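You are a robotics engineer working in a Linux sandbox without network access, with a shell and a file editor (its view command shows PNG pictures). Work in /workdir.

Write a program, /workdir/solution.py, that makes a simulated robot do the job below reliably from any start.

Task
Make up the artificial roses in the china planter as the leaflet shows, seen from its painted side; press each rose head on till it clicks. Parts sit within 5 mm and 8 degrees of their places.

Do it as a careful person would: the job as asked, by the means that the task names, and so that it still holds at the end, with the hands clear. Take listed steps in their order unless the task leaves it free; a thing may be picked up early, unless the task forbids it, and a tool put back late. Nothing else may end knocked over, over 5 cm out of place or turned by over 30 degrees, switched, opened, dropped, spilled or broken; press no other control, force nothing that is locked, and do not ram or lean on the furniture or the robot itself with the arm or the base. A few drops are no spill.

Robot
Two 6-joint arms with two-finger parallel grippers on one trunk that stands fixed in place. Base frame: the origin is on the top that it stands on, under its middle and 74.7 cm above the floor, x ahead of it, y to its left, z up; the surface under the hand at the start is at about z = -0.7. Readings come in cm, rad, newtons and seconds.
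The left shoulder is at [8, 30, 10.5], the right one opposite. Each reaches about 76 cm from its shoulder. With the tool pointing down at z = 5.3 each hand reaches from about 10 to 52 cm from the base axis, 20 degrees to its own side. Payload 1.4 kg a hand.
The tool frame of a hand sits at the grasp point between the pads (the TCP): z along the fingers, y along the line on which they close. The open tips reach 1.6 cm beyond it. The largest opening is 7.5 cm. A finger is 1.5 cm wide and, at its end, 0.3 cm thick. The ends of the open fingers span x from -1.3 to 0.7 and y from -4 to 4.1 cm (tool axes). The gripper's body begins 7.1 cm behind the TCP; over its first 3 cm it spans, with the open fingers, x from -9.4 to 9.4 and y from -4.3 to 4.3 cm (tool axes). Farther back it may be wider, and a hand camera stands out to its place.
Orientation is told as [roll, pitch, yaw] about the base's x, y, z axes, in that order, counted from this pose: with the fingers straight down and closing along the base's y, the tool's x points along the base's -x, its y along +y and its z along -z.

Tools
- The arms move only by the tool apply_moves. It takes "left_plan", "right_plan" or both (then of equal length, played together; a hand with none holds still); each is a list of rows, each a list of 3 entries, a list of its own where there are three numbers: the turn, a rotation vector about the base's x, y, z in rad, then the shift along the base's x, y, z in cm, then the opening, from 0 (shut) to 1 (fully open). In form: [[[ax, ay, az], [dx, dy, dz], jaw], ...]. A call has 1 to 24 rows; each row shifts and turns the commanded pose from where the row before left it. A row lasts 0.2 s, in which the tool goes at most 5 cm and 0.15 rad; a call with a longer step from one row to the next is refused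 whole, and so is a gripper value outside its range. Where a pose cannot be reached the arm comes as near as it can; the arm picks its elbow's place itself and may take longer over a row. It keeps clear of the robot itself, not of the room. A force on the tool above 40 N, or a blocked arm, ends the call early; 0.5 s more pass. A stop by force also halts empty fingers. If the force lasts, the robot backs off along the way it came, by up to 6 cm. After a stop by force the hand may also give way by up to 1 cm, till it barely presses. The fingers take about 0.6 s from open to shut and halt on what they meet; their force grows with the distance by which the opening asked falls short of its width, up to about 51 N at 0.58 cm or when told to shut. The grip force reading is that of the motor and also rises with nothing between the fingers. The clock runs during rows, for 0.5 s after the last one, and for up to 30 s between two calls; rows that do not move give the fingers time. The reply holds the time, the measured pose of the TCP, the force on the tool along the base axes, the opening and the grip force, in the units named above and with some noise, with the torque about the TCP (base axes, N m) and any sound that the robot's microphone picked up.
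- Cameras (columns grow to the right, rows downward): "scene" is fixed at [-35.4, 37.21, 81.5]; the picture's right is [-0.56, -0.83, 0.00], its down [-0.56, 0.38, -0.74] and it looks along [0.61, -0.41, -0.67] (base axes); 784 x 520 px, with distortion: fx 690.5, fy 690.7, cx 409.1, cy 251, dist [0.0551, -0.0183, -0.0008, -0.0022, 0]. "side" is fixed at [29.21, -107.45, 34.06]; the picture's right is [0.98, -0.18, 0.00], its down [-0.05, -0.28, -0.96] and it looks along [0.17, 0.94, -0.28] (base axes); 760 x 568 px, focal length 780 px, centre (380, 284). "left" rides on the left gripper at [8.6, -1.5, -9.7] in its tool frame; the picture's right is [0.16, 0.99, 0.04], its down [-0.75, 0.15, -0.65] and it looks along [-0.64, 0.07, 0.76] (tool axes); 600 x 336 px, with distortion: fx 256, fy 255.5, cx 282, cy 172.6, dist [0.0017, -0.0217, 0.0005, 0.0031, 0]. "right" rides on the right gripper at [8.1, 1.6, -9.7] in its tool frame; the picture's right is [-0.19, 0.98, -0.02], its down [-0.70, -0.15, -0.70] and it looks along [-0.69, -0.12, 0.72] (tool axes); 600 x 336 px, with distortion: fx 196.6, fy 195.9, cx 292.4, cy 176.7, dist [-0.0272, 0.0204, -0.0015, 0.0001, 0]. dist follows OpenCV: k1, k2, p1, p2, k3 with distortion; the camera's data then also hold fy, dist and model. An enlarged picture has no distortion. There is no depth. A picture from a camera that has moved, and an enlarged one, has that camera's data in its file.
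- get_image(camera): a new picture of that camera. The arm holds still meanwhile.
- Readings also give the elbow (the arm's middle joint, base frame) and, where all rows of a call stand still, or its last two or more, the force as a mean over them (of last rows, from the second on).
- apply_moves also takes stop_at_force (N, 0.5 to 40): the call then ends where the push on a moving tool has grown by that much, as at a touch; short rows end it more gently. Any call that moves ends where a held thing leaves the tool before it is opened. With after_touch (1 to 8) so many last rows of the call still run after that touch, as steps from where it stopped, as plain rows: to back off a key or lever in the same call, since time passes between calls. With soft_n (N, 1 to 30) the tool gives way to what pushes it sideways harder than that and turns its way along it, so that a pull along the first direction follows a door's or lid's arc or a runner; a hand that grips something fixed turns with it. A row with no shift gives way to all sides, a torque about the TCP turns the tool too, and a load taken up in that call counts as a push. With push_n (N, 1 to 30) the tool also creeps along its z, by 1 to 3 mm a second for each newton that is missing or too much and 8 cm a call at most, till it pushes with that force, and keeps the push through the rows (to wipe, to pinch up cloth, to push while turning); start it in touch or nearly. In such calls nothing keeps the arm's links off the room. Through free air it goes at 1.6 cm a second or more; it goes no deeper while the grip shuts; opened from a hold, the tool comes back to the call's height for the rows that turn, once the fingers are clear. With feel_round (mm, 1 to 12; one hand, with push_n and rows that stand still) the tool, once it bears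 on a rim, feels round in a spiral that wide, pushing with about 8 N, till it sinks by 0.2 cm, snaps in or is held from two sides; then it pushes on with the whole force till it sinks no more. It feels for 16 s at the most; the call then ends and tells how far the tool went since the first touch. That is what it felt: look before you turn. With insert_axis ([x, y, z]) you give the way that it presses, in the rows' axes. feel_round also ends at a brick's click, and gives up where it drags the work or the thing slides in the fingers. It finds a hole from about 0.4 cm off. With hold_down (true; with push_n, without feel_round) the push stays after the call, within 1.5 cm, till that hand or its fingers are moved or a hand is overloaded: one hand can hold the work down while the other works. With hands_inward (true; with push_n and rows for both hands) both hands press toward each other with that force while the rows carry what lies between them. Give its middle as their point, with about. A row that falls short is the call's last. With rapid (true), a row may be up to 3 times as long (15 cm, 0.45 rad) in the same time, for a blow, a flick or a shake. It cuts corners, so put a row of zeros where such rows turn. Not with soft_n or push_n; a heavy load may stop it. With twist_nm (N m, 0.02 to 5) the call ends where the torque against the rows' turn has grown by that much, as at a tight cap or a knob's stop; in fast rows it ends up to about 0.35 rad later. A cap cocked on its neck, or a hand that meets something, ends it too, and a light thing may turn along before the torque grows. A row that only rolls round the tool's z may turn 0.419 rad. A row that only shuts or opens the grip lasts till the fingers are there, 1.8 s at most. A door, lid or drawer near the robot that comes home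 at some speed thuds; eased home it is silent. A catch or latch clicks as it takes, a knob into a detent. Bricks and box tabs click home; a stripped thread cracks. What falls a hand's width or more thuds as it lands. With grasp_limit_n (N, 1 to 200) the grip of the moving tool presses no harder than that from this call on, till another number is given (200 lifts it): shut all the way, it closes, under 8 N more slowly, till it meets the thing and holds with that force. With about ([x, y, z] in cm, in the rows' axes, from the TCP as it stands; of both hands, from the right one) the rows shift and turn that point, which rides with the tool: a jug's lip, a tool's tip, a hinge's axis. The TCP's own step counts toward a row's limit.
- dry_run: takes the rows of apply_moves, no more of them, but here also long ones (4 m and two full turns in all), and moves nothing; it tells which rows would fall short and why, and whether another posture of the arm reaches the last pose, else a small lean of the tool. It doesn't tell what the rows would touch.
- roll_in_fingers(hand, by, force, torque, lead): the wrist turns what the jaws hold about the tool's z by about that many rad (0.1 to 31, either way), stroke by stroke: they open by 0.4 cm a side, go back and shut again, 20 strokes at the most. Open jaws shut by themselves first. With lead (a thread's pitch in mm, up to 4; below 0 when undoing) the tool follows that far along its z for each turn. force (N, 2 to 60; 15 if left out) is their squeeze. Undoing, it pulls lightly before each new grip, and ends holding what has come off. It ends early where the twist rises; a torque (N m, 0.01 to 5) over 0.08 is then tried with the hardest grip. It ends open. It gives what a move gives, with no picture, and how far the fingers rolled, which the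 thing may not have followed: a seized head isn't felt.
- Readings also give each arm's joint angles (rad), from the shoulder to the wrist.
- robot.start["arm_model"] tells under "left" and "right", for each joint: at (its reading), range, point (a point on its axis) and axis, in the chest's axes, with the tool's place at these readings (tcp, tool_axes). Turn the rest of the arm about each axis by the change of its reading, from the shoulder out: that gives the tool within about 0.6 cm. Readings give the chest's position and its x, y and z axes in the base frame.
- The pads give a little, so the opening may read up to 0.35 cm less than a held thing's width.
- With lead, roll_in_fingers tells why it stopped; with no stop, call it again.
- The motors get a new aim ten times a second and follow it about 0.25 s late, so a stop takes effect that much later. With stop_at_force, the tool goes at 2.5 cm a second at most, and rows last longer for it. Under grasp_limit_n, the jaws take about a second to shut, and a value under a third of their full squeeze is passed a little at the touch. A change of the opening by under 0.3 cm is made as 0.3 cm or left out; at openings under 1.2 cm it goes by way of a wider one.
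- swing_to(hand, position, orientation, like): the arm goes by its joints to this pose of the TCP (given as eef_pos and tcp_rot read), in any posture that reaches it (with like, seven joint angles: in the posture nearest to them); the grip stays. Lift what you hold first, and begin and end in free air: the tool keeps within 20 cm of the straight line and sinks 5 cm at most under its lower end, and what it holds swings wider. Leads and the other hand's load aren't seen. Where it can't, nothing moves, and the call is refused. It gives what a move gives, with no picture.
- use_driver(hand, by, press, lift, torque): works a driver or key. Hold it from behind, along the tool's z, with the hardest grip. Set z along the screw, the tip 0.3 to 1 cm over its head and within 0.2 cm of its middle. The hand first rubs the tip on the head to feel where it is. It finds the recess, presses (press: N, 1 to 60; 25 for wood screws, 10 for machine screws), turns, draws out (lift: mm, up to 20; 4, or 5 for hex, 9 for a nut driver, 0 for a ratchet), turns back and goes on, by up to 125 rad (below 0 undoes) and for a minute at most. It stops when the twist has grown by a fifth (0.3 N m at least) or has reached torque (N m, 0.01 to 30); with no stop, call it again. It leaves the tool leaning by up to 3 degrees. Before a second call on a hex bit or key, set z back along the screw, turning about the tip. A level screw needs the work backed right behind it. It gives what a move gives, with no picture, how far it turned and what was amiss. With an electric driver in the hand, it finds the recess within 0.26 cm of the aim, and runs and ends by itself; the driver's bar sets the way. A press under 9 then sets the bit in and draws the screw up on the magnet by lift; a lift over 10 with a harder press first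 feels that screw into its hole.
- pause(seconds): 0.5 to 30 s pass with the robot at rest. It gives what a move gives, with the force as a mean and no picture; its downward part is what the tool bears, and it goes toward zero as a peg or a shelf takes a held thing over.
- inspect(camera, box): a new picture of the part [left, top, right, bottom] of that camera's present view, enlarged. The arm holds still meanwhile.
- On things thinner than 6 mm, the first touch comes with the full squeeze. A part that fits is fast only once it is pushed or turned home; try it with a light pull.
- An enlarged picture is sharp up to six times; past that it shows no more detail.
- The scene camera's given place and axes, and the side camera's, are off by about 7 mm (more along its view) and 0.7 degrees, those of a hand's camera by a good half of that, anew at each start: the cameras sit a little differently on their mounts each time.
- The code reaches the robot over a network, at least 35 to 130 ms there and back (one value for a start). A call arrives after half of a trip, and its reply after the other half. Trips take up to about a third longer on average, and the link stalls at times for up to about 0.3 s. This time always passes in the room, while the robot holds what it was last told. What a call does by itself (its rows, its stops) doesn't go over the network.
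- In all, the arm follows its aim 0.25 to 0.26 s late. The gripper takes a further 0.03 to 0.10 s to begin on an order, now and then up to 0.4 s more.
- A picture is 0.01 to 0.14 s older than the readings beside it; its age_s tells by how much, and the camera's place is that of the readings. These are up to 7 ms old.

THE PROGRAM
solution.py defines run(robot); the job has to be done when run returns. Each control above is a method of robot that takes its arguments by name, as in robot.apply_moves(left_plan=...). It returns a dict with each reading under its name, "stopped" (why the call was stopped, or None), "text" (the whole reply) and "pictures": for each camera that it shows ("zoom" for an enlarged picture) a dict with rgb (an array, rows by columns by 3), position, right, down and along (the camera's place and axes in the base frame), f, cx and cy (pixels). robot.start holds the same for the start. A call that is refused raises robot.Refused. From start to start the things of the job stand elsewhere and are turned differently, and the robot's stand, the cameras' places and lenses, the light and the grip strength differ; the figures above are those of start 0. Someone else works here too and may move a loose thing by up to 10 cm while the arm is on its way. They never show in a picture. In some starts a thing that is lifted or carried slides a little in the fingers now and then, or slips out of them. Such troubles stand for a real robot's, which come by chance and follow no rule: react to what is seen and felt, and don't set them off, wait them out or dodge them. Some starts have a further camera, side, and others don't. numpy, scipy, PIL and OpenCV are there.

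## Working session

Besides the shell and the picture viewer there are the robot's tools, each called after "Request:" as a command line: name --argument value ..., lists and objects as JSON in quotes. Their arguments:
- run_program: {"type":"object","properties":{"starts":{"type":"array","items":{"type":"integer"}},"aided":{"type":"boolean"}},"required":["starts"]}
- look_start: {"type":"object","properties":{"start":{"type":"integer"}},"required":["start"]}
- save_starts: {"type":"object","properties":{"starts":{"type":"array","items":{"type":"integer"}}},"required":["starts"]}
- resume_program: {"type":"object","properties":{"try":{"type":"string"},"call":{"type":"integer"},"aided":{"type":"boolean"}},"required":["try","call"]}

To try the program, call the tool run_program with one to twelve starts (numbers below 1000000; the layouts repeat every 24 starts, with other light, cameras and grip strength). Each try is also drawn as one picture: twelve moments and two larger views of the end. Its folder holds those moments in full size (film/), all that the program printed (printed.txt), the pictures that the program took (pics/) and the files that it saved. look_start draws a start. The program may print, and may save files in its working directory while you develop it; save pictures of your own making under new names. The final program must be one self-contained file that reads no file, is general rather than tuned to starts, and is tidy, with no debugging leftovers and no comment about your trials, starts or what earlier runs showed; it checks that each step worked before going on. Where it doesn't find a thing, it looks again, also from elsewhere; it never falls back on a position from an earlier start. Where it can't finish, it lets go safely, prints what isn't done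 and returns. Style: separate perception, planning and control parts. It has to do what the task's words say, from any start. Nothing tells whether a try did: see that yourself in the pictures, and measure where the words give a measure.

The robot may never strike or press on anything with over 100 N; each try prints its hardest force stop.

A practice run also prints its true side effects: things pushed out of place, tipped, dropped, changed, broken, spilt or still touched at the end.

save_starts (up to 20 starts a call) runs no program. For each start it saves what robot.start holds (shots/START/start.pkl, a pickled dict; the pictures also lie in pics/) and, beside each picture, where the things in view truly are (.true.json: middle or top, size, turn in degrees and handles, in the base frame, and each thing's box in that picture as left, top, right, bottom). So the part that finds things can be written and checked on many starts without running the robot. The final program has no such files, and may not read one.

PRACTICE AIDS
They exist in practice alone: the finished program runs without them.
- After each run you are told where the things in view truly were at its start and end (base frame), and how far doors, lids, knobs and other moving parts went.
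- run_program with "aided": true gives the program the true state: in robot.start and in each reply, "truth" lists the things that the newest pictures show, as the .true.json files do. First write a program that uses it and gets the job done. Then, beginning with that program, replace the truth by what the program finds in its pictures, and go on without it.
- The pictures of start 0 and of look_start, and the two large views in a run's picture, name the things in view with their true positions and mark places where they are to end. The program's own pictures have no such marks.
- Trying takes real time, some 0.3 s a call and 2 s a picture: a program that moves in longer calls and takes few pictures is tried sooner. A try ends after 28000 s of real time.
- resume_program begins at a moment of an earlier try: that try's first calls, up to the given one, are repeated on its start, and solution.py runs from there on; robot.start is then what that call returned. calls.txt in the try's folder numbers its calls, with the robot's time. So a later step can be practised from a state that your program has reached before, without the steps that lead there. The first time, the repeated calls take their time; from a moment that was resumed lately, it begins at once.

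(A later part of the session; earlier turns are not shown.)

```bash
cd /workdir && cat src/65_station.py
```

```text
TALLEST_THING = 20.5


class Station:
    """Both arms and what is known of the table: moves safely, and takes pictures."""

    def __init__(self, robot):
        self.link = Link(robot)
        self.arms = self.link.arms = [Arm(self.link, hand) for hand in SIDE]
        self.fixtures = {"leaflet": (pose(position=(80, 0, 0)), (30, 60, 29), 0.0)}
        self.floor, self.parts, self.bare_spots, self.stem_axes = TALLEST_THING, [], [], []
        cells = grid(np.arange(-4.0, 80, 5), np.arange(-72.0, 74, 5), [2.0])
        self.table = cells[np.min([length((cells - arm.chain.foot)[:, :2]) for arm in self.arms], axis=0) < 72]

    def other(self, arm):
        return self.arms[self.arms[0] is arm]

    @property
    def free_arms(self):
        return [arm for arm in self.arms if not arm.held]

    @property
    def plumb(self):
        """The way that is straight up at the planter, as its bare stems were seen to stand."""
        return unit(np.median(self.stem_axes, axis=0))

    def leans(self, stem):
        """A stem has some play in its hole: at rest it either stands plumb or leans on the hole's edge."""
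        return angle_between(stem.axis, self.plumb) > 0.018

    def space(self, arm, opening=None, without=(), alone=False, extra=()):
        """The room that an arm has: now, or with the other arm parked, or with parts taken away or added."""
        solids = [part.solid() for part in (*self.parts, *extra) if part not in (*without, arm.held)]
        other, load = self.other(arm), None
        if arm.held:
            balls = arm.held.balls()
            load = np.c_[apply(arm.grip, balls[:, :3]), balls[:, 3]]
        others = [other.balls(q)[:-FINGER_COUNT] for q in other.reserved] + [other.balls(other.parked if alone else None)]
        return Space(arm, [*self.fixtures.values(), *solids], self.floor, np.vstack(others),
                     max(arm.width, arm.jaw * FULL_OPENING) if opening is None else opening, load)

    def screens(self):
        """The fingers and fixtures, as wedges that block the sight."""
        return ([wedge for arm in self.arms for wedge in finger_wedges(arm.pose, arm.width)]
                + [solid_wedge(solid) for name, solid in self.fixtures.items() if name != "wall"])

    def wedges(self, without=()):
        return [wedge for part in self.parts if part not in without for wedge in part.wedges()]

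    def view(self, arm, points=None, margin=0.0):
        balls = np.vstack([STAND_BALLS] + [each.balls()[:-FINGER_COUNT] for each in self.arms])
        return View(arm.photograph(points, margin), arm.pose @ arm.mount, arm.hand, balls, self.screens())

    def move(self, arm, q):
        if arm.adrift or arm.read[2] < STRAIGHT_ELBOW:
            arm.reset_aim()
        if travel(q, arm.joints) > 1.5:
            path = plan_path(self.space(arm), arm.joints, q)
            if path is None:
                raise Trouble(f"no free way for the {arm.hand} arm")
            arm.follow(path, 0.7 if arm.held else 1.0)

    def visit(self, arm, postures):
        """Goes to each of the postures that it can get to."""
        for q in postures:
            try:
                self.move(arm, q)
            except Dropped:
                raise
            except Trouble as trouble:
                note("skipped", trouble)
                continue
            yield q

    def park(self, arm):
        self.move(arm, arm.parked)

    def rise(self):
        """Lifts both hands straight up over everything, leaning them no more than the reach demands."""
        for arm in self.arms:
            start, path = arm.pose, []
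            axis = np.cross(unit(start[:3, 3] - arm.chain.foot), UP)
            leans = rot_exp(np.linspace(0, 1, 21)[:, None] * unit(axis)) @ start[:3, :3]
            for height in np.linspace(start[2, 3] + 1, TALLEST_THING + 5, 8):
                q, room = arm.chain.solve(pose(leans, np.r_[start[:2, 3], height]))
                path.append(q[np.argmax(np.minimum(room, 0.05))])
            arm.follow(path, 0.7, smooth=True)
            arm.jaw = 0.0

    def overview(self, cells, count):
        """Pictures of some cells of the table from high up, in tiles."""
        arms = self.free_arms
        for arm in arms:
            self.park(arm)
            arm.jaw = 0.0
        spaces, views = [self.space(arm, 0.0) for arm in arms], []
        for space in spaces:
            space.floor = TALLEST_THING
        wedges = [solid_wedge(self.fixtures["leaflet"]), *(solid_wedge(part.solid()) for part in self.parts[:2])]
        for arm, postures in zip(arms, plan_survey(spaces, arms, cells, wedges, count)):
            for _ in self.visit(arm, postures):
                lens = View(arm.lens, arm.pose @ arm.mount, None, arm.balls())
                shown = cells[lens.shows(cells, 0, wedges)]
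                tiles = (lens.project(shown) > lens.size / 2) @ [1, 2]
                views += [self.view(arm, shown[tiles == tile], 3.0) for tile in range(4) if (tiles == tile).sum() > 3]
            self.park(arm)
        return views

    def look_at(self, points, margin, elevation, beside=(), without=()):
        """Takes the free arm that is better placed for it to where it sees the points. Gives its view, or None."""
        sight = points, self.screens(), self.wedges(without), beside, elevation
        plans = [(*plan_watch(self.space(arm, 0.0), arm, *sight), arm) for arm in self.free_arms]
        for _, q, arm in sorted(plans, key=lambda plan: -plan[0]):
            if q is not None:
                if self.space(arm).clearance(arm.joints)[0] > 1.0:
                    arm.jaw = 0.0
                for _ in self.visit(arm, [q]):
                    return self.view(arm, points, margin)
        return None


class LeafletReader:
    """Finds the leaflet, and calibrates both arms on views of it."""

    def __init__(self, station):
        self.station, self.size = station, 1.0
        self.sightings, self.postures, self.whites = [], [], {hand: [] for hand in SIDE}
        self.sheet = self.find()
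        station.fixtures.update(leaflet=leaflet_solid(self.sheet, 1.0, 5.0), wall=wall_solid(self.sheet, []))
        self.model = sheet_layout(4)
        self.reference = self.face()
        self.model = flatten(blur(self.reference, 1.3), np.linalg.inv(sheet_raster(SHEET_DETAIL)), 4)

    def find(self):
        """The sheet's rough pose."""
        planes = [sheet_pose(np.array([x, y, 13.0]), facing)
                  for x, y, facing in grid(np.arange(54, 92, 3.5), [-18, 0, 18], np.arange(-0.8, 0.81, 0.16))]
        for out, turn in ((16, 0.3), (20, 0.0), (24, 0.6)):
            found = []
            for arm in self.station.arms:
                side = SIDE[arm.hand]
                self.station.move(arm, arm.chain.solve(pose(tool_rotation(-side * turn, 0.8), (40, side * out, 28)))[0])
                view = self.station.view(arm)
                score, homography = search_sheet(view, planes, 14.0)
                if score > 0.25:
                    sheet = sheet_from_homography(view, homography)
                    view = self.station.view(arm, apply(sheet, SHEET_POINTS), 5.0)
                    found.append((*align_sheet(view, sheet_to_picture(view, sheet), sheet_layout(4)), view))
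            score, homography, view = max(found, key=lambda item: item[0], default=(0, None, None))
            if score > 0.55:
                return sheet_from_homography(view, homography)
        raise Trouble("the leaflet was not found")

    def face(self):
        """A flattened grey picture of the whole sheet, taken from in front of it."""
        for border in (2.5, 1.5, 0.5, 0.0, -1.0):
            corners = apply(self.sheet, grid(*np.linspace(-border, SHEET + border, 3).T, [0]))
            view = self.station.look_at(corners, 2.0, (0.3, 0.8), [corners[1]])
            score, homography = self.match(view) if view else (0.0, None)
            note("face", border, score)
            if score > 0.6:
                self.sheet = sheet_from_homography(view, homography)
                return flatten(view.rgb, sheet_to_picture(view, self.sheet), SHEET_DETAIL).mean(2)
        raise Trouble("the leaflet could not be seen as a whole")

    @property
    def scaled(self):
        return self.sheet @ np.diag([self.size, self.size, 1, 1])

    @property
    def floor(self):
        """The table's height, as the leaflet's stand tells it."""
        return apply(self.scaled, (SHEET[0] / 2, SHEET[1], 0))[2] - 0.7

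    def match(self, view):
        _, homography = search_sheet(view, [self.scaled @ pose(position=UP * depth) for depth in (-6, -3, 0, 3, 6)], 8.0)
        return (0.0, None) if homography is None else align_sheet(view, homography, self.model)

    def sight(self, arm):
        view = self.station.view(arm, apply(self.scaled, SHEET_POINTS), 3.0)
        _, homography = self.match(view)
        pairs = None if homography is None else match_sheet(view, homography, self.reference)
        if pairs is not None:
            self.sightings.append((view, *pairs))
            self.postures.append((arm.hand, arm.read + sag(arm.read), arm.play))
            self.whites[arm.hand].append(paper_white(flatten(view.rgb, cv2.findHomography(*pairs)[0], 4)))

    def calibrate(self, count):
        """Takes about count more views with each hand, and fits the arms to all views so far."""
        station = self.station
        for arm in station.arms:
            wanted = len(self.whites[arm.hand]) + count
            for _ in range(3):
                missing = wanted - len(self.whites[arm.hand])
                if missing >= 2:
                    for _ in station.visit(arm, plan_calibration(station.space(arm), arm, self.sheet, missing)):
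                        self.sight(arm)
            station.park(arm)
        if min(map(len, self.whites.values())) < 4:
            raise Trouble("the leaflet could not be seen well enough")
        mounts = {arm.hand: arm.given_mount for arm in station.arms}
        fitted, self.sheet, self.size = calibrate(self.postures, true_sheet_poses(self.sightings), mounts, self.sheet)
        for arm in station.arms:
            arm.adopt(fitted[arm.hand])
        station.fixtures.update(leaflet=leaflet_solid(self.sheet, self.size, 0.8),
                                wall=wall_solid(self.sheet, station.parts))

    def colours(self):
        """The roses' colours from left to right, once two close looks at the leaflet agree on them."""
        eyes, readings = [], []
        for _ in range(6):
            view = self.station.look_at(apply(self.scaled, SHEET_ROSES), 4.0, (0.3, 1.0), eyes[-1:])
            if view:
                flat = flatten(blur(view.rgb, 1.0), sheet_to_picture(view, self.scaled), SHEET_DETAIL)
                colours = read_colours(flat, np.median(self.whites[view.hand], axis=0))
                if colours and colours in readings:
                    return colours
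                eyes.append(view.eye), readings.append(colours)
        raise Trouble("the colours on the leaflet could not be read")
```

```bash
cd /workdir && cat src/70_inspect.py
```

```text
class Inspector:
    """Finds the parts with the hands' cameras, and keeps their poses up to date."""

    SURE = 0.5          # share of a part that has to show its colour for a fit to count
    DOUBTS = {"planter": doubt(0.8, 0.6, 0.0, 0.06, 0.02), "block": doubt(0.8, 0.6, 0.02, 0.06, 0.02),
              "stem": doubt(0.5, 0.6, 0.04, 0.05), "leaf": doubt(0.7, 0.6, 0.06, 0.1), "rose": doubt(0.7, 0.6, 0.06, 0.1)}
    HELD_DOUBTS = {"block": doubt(0.4, 0.4, 0.04, 0.02), "stem": doubt(0.25, 0.35, 0.06),
                   "leaf": doubt(0.3, 0.3, 0.1, 0.08), "rose": doubt(0.35, 0.35, 0.1)}
    BASE_DOUBTS = {"planter": doubt(0.4, 0.3, 0.0, 0.015), "block": doubt(0.3, 0.3, 0.004, 0.012),
                   "stem": doubt(0.45, 0.3, 0.02)}
    JOINT_ELEVATIONS = {"block": (0.25, 0.8), "stem": (0.4, 0.85), "leaf": (0.0, 0.5), "rose": (-0.05, 0.35)}

    def __init__(self, station, leaflet):
        self.station = station
        views = station.overview(station.table, 14)
        self.palette = Palette({hand: np.median(whites, axis=0) for hand, whites in leaflet.whites.items()}, views)
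        for more in (8, 8, 0):
            survey = Survey(views, self.palette, station.table)
            parts, unsure = survey.find_kit(leaflet.floor)
            if not (unsure and more):
                break
            views += station.overview(station.table, more)
        station.parts, station.floor = parts, parts[0].foot[2]
        station.table = station.table[within(survey.region, station.table, -3.0)]
        station.fixtures.update(rack=rack_solid(rack_round(parts[2:7], station.floor), parts[0].scale),
                                wall=wall_solid(leaflet.sheet, parts))

    def take_stock(self):
        """Looks closely at every part; the planter and the block give the kit's size and the table's height."""
        station = self.station
        planter, block = station.parts[:2]
        for part in (block, planter, block):
            self.locate(part)
        for _ in range(3):
            if self.painted_side(planter) > 0:
                planter.pose = planter.pose @ pose(rot_z(math.pi))
            if not self.track(planter, []):
                break
        station.floor, scale = np.mean([(part.foot[2], part.scale) for part in (planter, block)], axis=0)
        for part in station.parts:
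            part.scale = scale
        station.parts[2:7] = self.racked_stems(station.parts[2:7])
        for part in [part for part in station.parts[2:] if not self.examine(part)]:
            self.locate(part)

    def racked_stems(self, stems):
        """The stems in the rack, told apart in views from beside it."""
        station, scale, views = self.station, stems[0].scale, []
        rack = rack_round(stems, station.floor)
        tips = apply(rack, scale * grid(RACK_HOLES, [0], [7.0, 20.0]))
        for low, high in ((0.05, 0.45), (0.3, 0.8), (0.1, 0.6), (0.3, 1.0)):
            beside = [apply(rack, 99 * ALONG)] + [view.eye for view in views[-1:]]
            views += filter(None, [station.look_at(tips, 2.0, (low, high), beside, stems)])
            if len(views) > 1:
                clear, found = Survey(views, self.palette, tips).stems_in(rack, scale)
                if clear > 0.35:
                    station.fixtures["rack"] = rack_solid(rack_round(found, station.floor), scale)
                    return found
        return stems

    def painted_side(self, planter):
        """The sign of the planter's y on its painted side."""
        station, eyes = self.station, []
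        near = -np.sign(planter.pose[:3, 1] @ planter.foot)
        for side in (near, -near) * 3:
            face = planter.at(grid(np.linspace(-5, 5, 60), [side * (PLANTER[1] / 2 + 0.05)], np.linspace(1.6, 4.0, 12)))
            view = station.look_at(face[::53], 1.5, (0.15, 0.95), [planter.at(ALONG * 99), *eyes[-1:]])
            if view:
                shown, middle = view.shows(face, 2, station.wedges()), face.mean(0)
                detail = view.pixels_per_cm(middle) * side * unit(view.eye - middle) @ planter.pose[:3, 1]
                if shown.mean() > 0.4 and detail > 6:
                    paint = sample(np.float32(self.palette.mask(view, "paint")), view.project(face[shown])[None]).mean()
                    note("paint", side, near, paint, detail)
                    if not 0.01 < paint < 0.04:
                        return side if paint > 0.02 else -side
                eyes.append(view.eye)
        raise Trouble("the planter's painted side could not be told")

    def fit(self, part, views, spread, guesses=None):
        """Fits a part to views. If they do not bear it out, it is left as it was."""
        before = part.pose, part.scale
        if place_part(part, views, self.palette, self.station.wedges([part]), spread, guesses) > self.SURE:
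            return True
        part.pose, part.scale = before
        return False

    def examine(self, part, again=True):
        """Looks at a part from two sides, and again if it was well off. Tells whether it is near its believed place."""
        station, middle, views = self.station, part.middle, []
        lying = is_lying(part, station.floor)
        for elevation in ((0.6, 1.25), (0.15, 0.7)) if lying else ((0.1, 0.8), (0.1, 0.6)):
            sight = [view.eye for view in views], [part]
            view = (station.look_at(part.extent(), 3.0, elevation, *sight)
                    or station.look_at(part.extent(), 3.0, (-0.4, 1.5), *sight))
            views += [view] if view else []
        found = self.fit(part, views, self.DOUBTS[part.kind], resting_poses(part, station.floor))
        if found and again and length(part.middle - middle) > 1.5:
            self.examine(part, again=False)
        return found

    def search(self, part, radius):
        """Looks over the table within a radius of a lost part. Gives the poses that it may have, likeliest first."""
        station, spread, poses = self.station, self.DOUBTS[part.kind], []
        cells = station.table[length((station.table - part.middle)[:, :2]) < radius]
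        if len(cells) < 8:
            return [part.pose]
        survey = Survey(station.overview(cells, min(5 + len(cells) // 25, 14)), self.palette, cells)
        survey.hide([other for other in station.parts if other is not part])
        found = [item for rest in REST_POSES[part.kind][:3]
                 for item in survey.candidates(part.name, station.floor, part.scale, spread, rest)]
        while found:
            best = max(found, key=lambda item: item[0])[1]
            found = [item for item in found if length(item[1].middle - best.middle) > 3]
            poses.append(best.pose)
        return poses

    def locate(self, part):
        """Makes sure of a part's pose, and searches for it if it has gone."""
        for radius, count in ((0, 1), (18, 1), (200, 2), (200, 3)):
            for guess in self.search(part, radius)[:count] if radius else [part.pose]:
                part.pose = guess
                if self.examine(part):
                    return
        raise Trouble(f"the {part.name} was not found")

    def retrace(self, step):
        """Finds a part that was let go or lost; if that was over its base, it has most likely sunk to its seat."""
        part, before = step.part, step.part.pose
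        if step.offset < 3:
            part.pose = step.seat
            if self.examine(part):
                return
            part.pose = before
        self.locate(part)

    def track(self, planter, mounted):
        """Tells whether the planter has moved; if so, the parts mounted in it go with it."""
        before, corners = planter.pose, planter.extent()
        self.locate(planter)
        if planter.pose[:3, 0] @ before[:3, 0] < 0:
            planter.pose = planter.pose @ pose(rot_z(math.pi))
        if length(planter.extent() - corners).max() < 0.8:
            planter.pose = before
            return False
        for part in mounted:
            part.pose = planter.pose @ inverse(before) @ part.pose
        return True

    def confirm(self, arm, part):
        """Checks that a part still lies before the hand, and corrects its place across the fingers."""
        station, before, middle = self.station, part.pose, part.middle
        view = station.view(arm, part.extent(), 2.5)
        if view.shows(np.vstack([part.extent(), middle]), 0, station.wedges([part])).mean() < 0.3:
            return
        spread = doubt(0.6, 0.2, 0.01, 0.05)
        if not self.fit(part, [view], spread, slid_poses(part)) or length(part.middle - middle) > 1.0:
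            raise Trouble(f"the {part.name} is not where it was")
        closing = arm.pose[:3, 1]
        note("  confirm", (part.middle - middle) @ arm.pose[:3, :3])
        part.pose = shifted(before, closing * (closing @ (part.middle - middle)))

    def watch(self, arm, step):
        """Finds a held part and its base in the same pictures, with the other hand brought up to look on."""
        station, part, base = self.station, step.part, step.base
        points, before = self.joint_points(step), (part.pose, base.pose)
        views = [station.view(arm, points, 1.5)]
        eyes = [view.eye for view in views if view.shows(points).mean() > 0.4]
        for widen in (1, 1, 2, 3):
            view = station.look_at(points, 1.5, self.JOINT_ELEVATIONS[part.kind], eyes, [part, base])
            view = view or station.look_at(points, 1.5, (-0.1, 1.1), eyes, [part, base])
            if view:
                views.append(view), eyes.append(view.eye)
            if len(eyes) > 1:
                part.pose, base.pose = before
                eyes = self.fit_joint(arm, step, views, widen)
                if self.crossing(eyes, step.mouth) > 0.35:
                    return arm.hold(part)
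        part.pose, base.pose = before
        raise Trouble(f"the {part.name} could not be seen over the {base.name}")

    def measure(self, arm, step):
        """Looks again at a held part and its base. Tells whether both were seen."""
        station, points, before = self.station, self.joint_points(step), (step.part.pose, step.base.pose)
        views = [station.view(each, points, 1.0) for each in station.arms]
        eyes = self.fit_joint(arm, step, views, 0)
        if self.crossing(eyes, step.mouth) < 0.35 and step.sunk < 0:
            view = station.look_at(points, 1.0, self.JOINT_ELEVATIONS[step.part.kind], eyes, [step.part, step.base])
            if view:
                step.part.pose, step.base.pose = before
                eyes = self.fit_joint(arm, step, views + [view], 0)
        if not eyes:
            step.part.pose, step.base.pose = before
        arm.hold(step.part)
        return bool(eyes)

    @staticmethod
    def joint_points(step):
        if step.part.kind == "block":
            return np.vstack([step.part.extent(), step.base.extent()])
        low = 0.1 if step.part.kind == "stem" else -1.5 - max(step.sunk, 0)
        return np.vstack([step.mouth + ring(0.7, z, 4)[1:] for z in np.linspace(low, max(1 - step.sunk, low + 2), 3)])

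    @staticmethod
    def crossing(eyes, point):
        """The sine of the widest angle, seen from above, at which two eyes' lines of sight cross at a point."""
        bearings = np.array([bearing(eye - point) for eye in eyes])
        return np.abs(np.sin(bearings[:, None] - bearings)).max(initial=0.0)

    def fit_joint(self, arm, step, views, widen):
        """Fits a held part and its base, and gives the eyes of the views that show both.

        They are searched for first if widen > 0, or if the part does not seem to be where it was in the fingers.
        """
        part, base, wedges = step.part, step.base, self.station.wedges
        spreads = [self.HELD_DOUBTS[part.kind], self.BASE_DOUBTS[base.kind]]
        if widen:
            slipped = [arm.pose @ arm.first_grip, *shifted(part.pose, np.outer([-0.7, -1.4], UP))]
            for thing, spread, pivot, more in zip((part, base), spreads, (arm.pose[:3, 3], step.mouth), (slipped, [])):
                seen = patches(thing, views, self.palette, wedges([thing]), widen, 8 if part.kind == "block" else 14)
                guesses = (slid_poses(thing) if part.kind == "block" else [thing.pose]) + more
                search_guesses(thing, [patch for patch in seen if patch], guesses, widen * spread, widen * spread, pivot)
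        spreads = [np.minimum(spread, doubt(0.2, 0.2, 0.05, 0.05)) for spread in spreads]
        seen = [patches(thing, views, self.palette, wedges([thing]), 0.3, 16 if part.kind == "block" else 35)
                for thing in (part, base)]
        drifts = [0.04 if view.hand == arm.hand else 0.35 for view in views]
        support = fit_edges([part, base], seen, spreads, drifts, step.mouth)
        note("  joint", widen, support.ravel(), [round(float(colour_share(s)), 2) for s in seen], "rel", part.foot - step.mouth, "tilt", part.axis[:2], base.axis[:2], "twist", step.twist, "slip", apply(inverse(arm.pose), part.foot) - arm.grip[:3, 3], "cross", self.crossing([v.eye for v in views], step.mouth))
        if not widen and step.sunk < 0.3 and support[0].min() < 0.56:
            return self.fit_joint(arm, step, views, 1)
        return [view.eye for view, share in zip(views, support.min(0)) if share > 0.4]

    def check(self, step):
        """Finds a part that was let go at its seat, first from where the hands are."""
        part = step.part
        views = [self.station.view(arm, part.extent(), 1.5) for arm in self.station.arms]
        if not (self.fit(part, views, self.DOUBTS[part.kind] * [1, 1, 1, 0.5, 0.5, 0.5, 0.01]) and step.seated):
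            self.retrace(step)
        if part.kind == "stem" and step.seated:
            self.station.stem_axes.append(part.axis)
        note("check", part.name, "offset", step.offset, "high", step.depth - step.sunk, "twist", step.twist, step.seated)

    def is_askew(self, step):
        """Looks slantwise into the finished row from two sides, to see if a leaf has turned or its stem leans."""
        station, leaf, stem, views = self.station, step.part, step.base, []
        points = np.vstack([np.linspace(stem.at((BLOCK[2] + 0.5) * UP), stem.top - 1.5 * UP, 8), leaf.extent()])
        beside = [step.planter.at(99 * ALONG), step.planter.at(99 * ACROSS)]
        for elevation in ((0.05, 0.45), (0.05, 0.45), (0.0, 0.8)):
            view = station.look_at(points, 1.5, elevation, beside, [stem, leaf]) if len(views) < 2 else None
            if view:
                views, beside[1] = views + [view], view.eye
        stem.pose = turned(stem.pose, rot_between(stem.axis, station.plumb), step.pivot)
        self.fit(stem, views, doubt(0.25, 0.0, 0.022))
        leaf.pose = step.seat
        if not self.fit(leaf, views, doubt(0.1, 0.25, 0.04, 0.15), resting_poses(leaf, station.floor)):
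            self.examine(leaf)
        note("askew", step.base.name, step.along, "twist", step.twist, "lean", np.round(1000 * (step.base.axis - self.station.plumb)[:2]), self.crossing([v.eye for v in views], stem.top))
        return abs(step.twist) > 0.1 or station.leans(stem)
```

```bash
cd /workdir && cat src/75_skills.py
```

```text
class Fitter:
    """The hand work: takes parts, sets them down, and puts them into their places."""

    GAP = 0.45          # height over its base at which a part is lined up

    def __init__(self, station, inspector):
        self.station, self.inspector = station, inspector

    def take(self, part, grasp, look=True):
        """Closes a hand on a part, as a rule after a last look at it."""
        if not np.isfinite(grasp.merit):
            raise Trouble(f"no hand can get at the {part.name}")
        station, arm, handling = self.station, grasp.arm, HANDLING[part.kind]
        note("take", part.name, grasp.merit, arm.hand, "tilt", np.arccos(-grasp.tool[2, 2]), grasp.tool[:3, 3], part.foot, None if grasp.spot is None else grasp.spot[:3, 3])
        if not station.other(arm).held:
            station.park(station.other(arm))
        station.move(arm, arm.chain.solve(backed(part.pose @ grasp.tool, handling.hover))[0])
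        arm.set_opening(opening_for(part))
        if look:
            self.inspector.confirm(arm, part)
        tool = part.pose @ grasp.tool
        for share in (0.7, 0.3):
            arm.glide(backed(tool, share * handling.hover))
            arm.settle(backed(tool, share * handling.hover)[:3, 3], across=0.2, height=0.4, tries=2)
        arm.settle(tool[:3, 3], across=0.1)
        arrived = length((arm.pose - tool)[:3, 3]) < 0.5
        if arrived:
            arm.close_on(part)
        note("  grip", (arm.pose - tool)[:3, 3], arm.width, arm.force, arm.squeeze)
        if not (arrived and arm.grips(part)):
            arm.failures.append(tool)
            raise Trouble(f"the fingers {'missed' if arrived else 'did not get to'} the {part.name}")
        closing = arm.pose[:3, 1]
        part.pose = shifted(tool @ inverse(grasp.tool), closing * (closing @ (arm.pose - tool)[:3, 3]))
        arm.hold(part)

    def lift(self, arm, height):
        """Raises a held part as far as the arm reaches. It is wiggled if it jams, and let go if that does not help."""
        part = arm.held
        for target in shifted(arm.pose, np.linspace(0, height, 2 + int(abs(height) / 2.5))[1:, None] * UP):
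            if height > 0 and arm.chain.solve(target)[1] > -0.04:
                arm.glide(target)
                for radius in (1.2, 1.8):
                    if (target - arm.pose)[2, 3] > 1.3:
                        note("  wiggle", (arm.pose - target)[:3, 3], arm.force)
                        arm.wiggle(radius)
                if (target - arm.pose)[2, 3] > 1.3:
                    arm.reset_aim()
                    self.let_go(arm, part)
                    raise Trouble(f"the {part.name} did not come up")

    def let_go(self, arm, part):
        """Opens the fingers and draws them back."""
        least = arm.width + 0.8 if arm.held else arm.jaw * FULL_OPENING
        arm.release()
        arm.set_opening(max(min(opening_for(part, RELEASE), arm.width + 2.4), least), rows=4)
        start = arm.pose
        for share in (0.4, 0.8):
            target = backed(start, share * HANDLING[part.kind].hover)
            if arm.chain.solve(target)[1] > -0.03:
                arm.glide(target)

    def carry(self, arm, routes, base=None):
        """Takes the held part to the start of the easiest of some routes. Gives that route's number."""
        station, part, tools = self.station, arm.held, routes @ inverse(arm.grip)
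        space = station.space(arm, opening_for(part, RELEASE), [base], alone=True)
        q = arm.chain.solve(tools)[0]
        merit = place_comfort(space, part, routes, inverse(arm.grip)) - travel(q[:, 0], arm.joints) / 300
        best = int(merit.argmax())
        note("  carry", merit[best], q[best, -1])
        if not np.isfinite(merit[best]):
            raise Trouble(f"the {part.name} cannot be placed as it is held")
        station.park(station.other(arm))
        station.move(arm, q[best, 0])
        arm.reserved = [q[best, -1], arm.chain.solve(backed(tools[best, -1], HANDLING[part.kind].hover))[0]]
        return best

    def set_down(self, arm, spot):
        """Leaves the held part on the table, in that pose or one that looks the same."""
        part = arm.held
        spots = (spot @ HANDLING[part.kind].spins)[:, None]
        spot = spots[self.carry(arm, shifted(spots, np.outer([4.0, 0.0], UP))), 0]
        arm.glide(shifted(spot, 1.5 * UP) @ inverse(arm.grip))
        for height in (0.9, 0.45, 0.1, -0.15):
            arm.settle(spot[:3, 3] + height * UP, arm.grip[:3, 3], 0.3, 0.1, 2)
            if part.foot[2] > spot[2, 3] + height + 0.25:
                break
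        self.let_go(arm, part)
        if part.kind == "block":
            part.pose = toppled(part)

    def hand_over(self, grasp):
        """Holds a part out, and takes it with the other hand."""
        giver, part = grasp.arm, grasp.arm.held
        self.station.move(giver, giver.chain.solve(grasp.spot @ grasp.tool)[0])
        if self.inspector.examine(part):
            giver.hold(part)
        self.take(part, grasp.taker)
        self.let_go(giver, part)

    def lower_block(self, arm, step):
        for _ in range(3):
            choice, before = self.carry(arm, step.routes(), step.base), step.base.foot - step.part.foot
            self.inspector.watch(arm, step)
            if length(step.base.foot - step.part.foot - before) < 2:
                break
        block, route = step.part, step.routes()[choice]
        corners = block.scale * block.shape.corners
        corner = apply(arm.grip, corners[apply(route[1], corners)[:, 2].argmin()])
        dip, *rest = route[1:] @ inverse(arm.grip)
        arm.glide(shifted(dip, 1.8 * UP))
        for height in (1.4, 0.0):
            arm.settle(apply(dip, corner) + height * UP, corner, 0.15, 0.2, 4)
        note("  dip", apply(arm.pose, corner) - apply(dip, corner), arm.force)
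        if (apply(arm.pose, corner) - apply(dip, corner))[2] > 0.45:
            raise Trouble("the block's corner met the planter's rim")
        for tool in rest:
            arm.glide(tool)
            arm.settle(apply(tool, corner), corner, 0.5, 0.3, 1)
            note("  block", (arm.pose - tool)[:3, 3], arm.force)
        for _ in range(5):
            if arm.force[2] > 6 or step.sunk > step.depth - 0.5:
                break
            arm.slide(-0.6 * UP, 0.3)
            note("  down", step.depth - step.sunk, arm.force)
        if step.sunk < step.depth - 1.6:
            raise Trouble("the block stuck in the planter")

    def line_up(self, arm, step):
        """Holds the part just over its base, in line with it."""
        for _ in range(4):
            goal = step.lined_up(-self.GAP)
            askew = length(rot_log((inverse(goal) @ step.part.pose)[:3, :3]))
            if askew > 0.3:
                raise Trouble(f"the {step.part.name} has turned in the fingers")
            if askew > 0.05 or length(goal[:3, 3] - step.part.foot) > 1:
                arm.glide(shifted(goal, 0.6 * UP) @ inverse(arm.grip))
            arm.settle(goal[:3, 3], arm.grip[:3, 3], 0.07)
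            if not self.inspector.measure(arm, step):
                raise Trouble(f"the {step.part.name} was lost from sight")
            if step.offset < 0.15 and step.sunk < -0.1:
                return
        if step.offset > 0.6:
            raise Trouble(f"the {step.part.name} could not be brought over the {step.base.name}")

    def enter(self, arm, step):
        """Tries the part's foot lightly on its base till it goes in, lining it up anew each time."""
        for _ in range(7):
            self.line_up(arm, step)
            foot, axis = arm.grip[:3, 3], step.base.axis
            arm.settle(step.mouth + 0.27 * axis, foot, 0.04, 0.12, 4)
            for depth in (0.3, 0.6):
                note("  enter", (step.part.foot - step.mouth + step.sunk * axis)[:2], step.sunk)
                arm.nudge(step.mouth - depth * axis - step.part.foot, foot)
                if step.sunk < depth - 0.24:
                    break
            else:
                return
            note("  MISS", step.sunk, step.offset, arm.force)
            arm.nudge((step.sunk + self.GAP) * axis, foot)
        raise Trouble(f"the {step.part.name} did not find the {step.base.name}")

    def sink(self, arm, step):
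        """Lowers a stem or a leaf along its base's axis, in steps that each have to be reached."""
        for depth in np.linspace(step.sunk, step.depth - 0.12, 2 + int(abs(step.depth - step.sunk)))[1:]:
            inside = min(depth / 2, step.part.shape.bulk[0])
            arm.settle(step.mouth - (depth - inside) * step.base.axis, apply(arm.grip, UP * inside), 0.12, 0.2, 3)
            note("  sink", depth, step.sunk, step.offset, arm.force)
            if step.sunk < depth - 0.3:
                break
        if step.sunk < 2.0:
            raise Trouble(f"the {step.part.name} stuck on the {step.base.name}")
        if self.inspector.measure(arm, step) and step.offset > 0.6:
            raise Trouble(f"the {step.part.name} went past the {step.base.name}")

    def straighten(self, arm, step):
        """Stands a stem plumb in its hole, by the part that is on it.

        A rose that has clicked tilts with it, and is taken a little past plumb to bring the stem's foot back too.
        """
        stem, plumb, pivot, sunk = step.base, self.station.plumb, step.pivot, step.sunk
        stem.pose = turned(stem.pose, rot_between(stem.axis, plumb), pivot if self.station.leans(stem) else stem.top)
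        target = step.mouth - sunk * plumb
        if step.clicked:
            back = target - step.part.foot
            target = target + 0.35 * back / max(1.0, length(back) / 0.5)
            arm.set_opening(0.0, LIGHT_GRIP, 2)
            arm.glide(turned(arm.pose, rot_between(unit(step.part.foot - pivot), unit(target - pivot)), pivot))
            note("  back", back)
        arm.settle(target, arm.grip[:3, 3], 0.08, 0.15, 3)
        note("  straight", step.part.foot - target, step.sunk, arm.force)

    def press(self, arm, step):
        """Presses a rose on, a little harder each time, till it clicks."""
        push, link = arm.presser(arm.grip[:3, 3]), self.station.link
        for force in np.arange(4.0, HARDEST_PRESS + 1, 3.5):
            if link.clicked or step.sunk > step.depth + 0.8:
                break
            push(force, grasp_limit_n=float(np.clip(1.5 * force, HANDLING["rose"].force, 45)))
            note("  press", force, step.sunk, step.offset, arm.force, link.sounds)
        for share in (0.4, 0.0):
            push(share * force)
        step.clicked = link.clicked
        if not step.clicked:
            raise Trouble(f"the {step.part.name} did not click")

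    def set_right(self, step, angle):
        """Takes a stem by the rose that is fast on it, turns it by as much of an angle as it can, and stands it plumb."""
        step.part.pose = step.seat
        planner = GraspPlanner(self.station, step)
        while (grasp := planner.turning(angle)).merit < CRAMPED and abs(angle) > 0.25:
            angle *= 0.6
        self.take(step.part, grasp, look=False)
        arm, start, pivot = grasp.arm, grasp.arm.pose, step.part.foot
        for share in np.linspace(0, 1, 1 + math.ceil((abs(angle) - 0.05) / 0.25))[1:]:
            arm.glide(turned(start, rot_z(share * angle), pivot))
        self.straighten(arm, step)
        self.let_go(arm, step.part)

    def place(self, arm, step):
        """Puts the held part into its place, and lets go of it."""
        kind = step.part.kind
        if kind == "block":
            self.lower_block(arm, step)
        elif step.engaged:
            arm.glide(step.lined_up(step.sunk - 0.1) @ inverse(arm.grip))
        else:
            self.carry(arm, step.routes(), step.base)
            self.inspector.watch(arm, step)
            self.enter(arm, step)
        if kind == "rose":
            self.straighten(arm, step)
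            self.press(arm, step)
        elif kind != "block":
            self.sink(arm, step)
        if step.base.kind == "stem":
            self.straighten(arm, step)
        self.let_go(arm, step.part)


class Job:
    """Takes the leaflet's steps in their order, checks each, and puts right what went wrong."""

    ATTEMPTS, REVIEWS = 12, 8
    TRIES_PER_GRASP = {"block": 1, "stem": 4, "leaf": 2, "rose": 2}

    def __init__(self, robot):
        self.station, self.steps = Station(robot), []
        self.inspector = self.fitter = self.busy_with = None

    @property
    def holder(self):
        return next((arm for arm in self.station.arms if arm.held), None)

    def step_of(self, part):
        return next(step for step in self.steps if step.part is part)

    def prepare(self):
        station = self.station
        station.rise()
        leaflet = LeafletReader(station)
        leaflet.calibrate(7)
        self.inspector = Inspector(station, leaflet)
        self.fitter = Fitter(station, self.inspector)
        leaflet.calibrate(4)
        self.inspector.take_stock()
        self.steps = plan_steps(station.parts, leaflet.colours())

    def assemble(self):
        for step in self.steps:
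            if not step.done:
                self.take_step(step)

    def review(self):
        """Looks at the leafy stems once more, since pressing a rose on may turn or tilt them, and sets them right."""
        for rounds_left in range(self.REVIEWS, -1, -1):
            askew = [step for step in self.steps if step.part.kind == "leaf" and self.inspector.is_askew(step)]
            if not askew:
                return
            if not rounds_left:
                raise Trouble(f"a {askew[0].base.name} stays a little askew")
            for leaf in askew:
                rose = next(step for step in self.steps if step.base is leaf.base and step.clicked)
                try:
                    self.fitter.set_right(rose, -leaf.twist)
                except Trouble as raised:
                    note("TROUBLE", raised)
                    self.clear_hands(rose.part)

    def take_step(self, step):
        """Tries a step till its part is seen to sit in its place."""
        trouble, failures, self.busy_with, self.station.link.sounds = None, 0, step.part, ""
        for _ in range(self.ATTEMPTS):
            try:
                if trouble:
                    self.recover(step, failures)
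                trouble = None
                if self.holder or not step.seated:
                    self.attempt(step)
                if step.seated:
                    step.done = True
                    return
            except Trouble as raised:
                note("TROUBLE", raised)
                trouble, failures = raised, failures + 1
            finally:
                for arm in self.station.arms:
                    arm.reserved = []
        raise trouble or Trouble(f"the {step.part.name} would not stay in its place")

    def attempt(self, step):
        """Puts the step's part in its place, or at least where it is better to be had."""
        arm = self.holder or self.fetch(step)
        if arm:
            self.fitter.place(arm, step)
            self.inspector.check(step)

    def fetch(self, step):
        """Takes the step's part and gives the arm that holds it, or None if a part had to be moved first."""
        station, part = self.station, step.part
        later = self.steps[self.steps.index(step):]
        for k, other in enumerate(later):
            if k and other.part.kind in ("leaf", "rose") and part.kind != "block":
                planner = GraspPlanner(station, other, [each.preview() for each in later[:k]])
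                grasp = planner.detour() if planner.shut_in() else Grasp()
                if grasp.merit > CRAMPED:
                    return self.relay(other.part, grasp)
        grasp = GraspPlanner(station, step).choose()
        for twin in [other.part for other in later[1:] if other.part.name == part.name and not step.engaged]:
            part.pose, twin.pose = twin.pose, part.pose
            other = GraspPlanner(station, step).direct()
            if other.merit > grasp.merit:
                grasp = other
            else:
                part.pose, twin.pose = twin.pose, part.pose
        if grasp.spot is not None:
            return self.relay(part, grasp)
        self.busy_with = part
        self.fitter.take(part, grasp)
        if part.kind == "block":
            station.bare_spots += list(part.at(grid(HOLES[1:4], [0], [0])))
        if part.kind == "block" or not step.engaged:
            self.fitter.lift(grasp.arm, HANDLING[part.kind].lift + step.sunk * step.engaged)
        return grasp.arm

    def relay(self, part, grasp):
        """Moves a part to a better spot on the table, or into the other hand. Gives the arm that can go on with it."""
        self.busy_with = part
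        self.fitter.take(part, grasp)
        self.fitter.lift(grasp.arm, HANDLING[part.kind].lift)
        if grasp.taker is None:
            self.fitter.set_down(grasp.arm, grasp.spot)
        else:
            self.fitter.hand_over(grasp)
            if grasp.taker.merit > -4:
                return grasp.taker.arm
            self.put_away(grasp.taker.arm)
        self.inspector.locate(part)
        return None

    def clear_hands(self, part):
        """Draws back a hand that is empty in a tight spot, or that holds a rose which has clicked."""
        for arm in self.station.arms:
            arm.reset_aim()
            wedged = not arm.held and self.station.space(arm).clearance(arm.joints)[0] < 0.5
            if wedged or (arm.held and self.step_of(part).clicked):
                self.fitter.let_go(arm, part)

    def recover(self, step, failures):
        """Gets the hands clear after trouble, and looks where things are."""
        step.clicked = step.part.kind == "rose" and self.station.link.clicked
        self.clear_hands(self.busy_with)
        station, arm, part = self.station, self.holder, self.busy_with
        if arm:
            self.fitter.lift(arm, 3.5 + (step.sunk if step.offset < 3 else station.floor + 1.5 - part.foot[2]))
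            if failures % self.TRIES_PER_GRASP[part.kind] == 0 or part is not step.part or part.axis[2] < 0.5:
                self.put_away(arm)
        if step.base.kind == "stem":
            step.base.pose = self.step_of(step.base).seat
        if not self.holder:
            self.inspector.retrace(self.step_of(part))
        if failures % 2 == 0 or part.kind == "block":
            self.inspector.track(step.planter, [each.part for each in self.steps if each.done])

    def put_away(self, arm):
        """Sets the held part down on a free spot."""
        planner = GraspPlanner(self.station, self.step_of(arm.held))
        self.fitter.set_down(arm, planner.parking(arm, inverse(arm.grip)))

    def finish(self):
        """Puts down what is held, takes the hands clear, and tells what is left undone."""
        for arm in sorted(self.station.arms, key=lambda arm: not arm.held) * 2:
            try:
                if arm.held:
                    self.put_away(arm)
                self.station.park(arm)
            except Trouble as trouble:
                print(f"While clearing away: {trouble}")
        for step in self.steps:
            if not step.done:
                print(f"Not done: the {step.part.name} is not in its place")


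def run(robot):
    job = Job(robot)
    try:
        job.prepare()
        job.assemble()
        job.review()
    except Trouble as trouble:
        print(f"The roses are not made up: {trouble}")
    job.finish()
```

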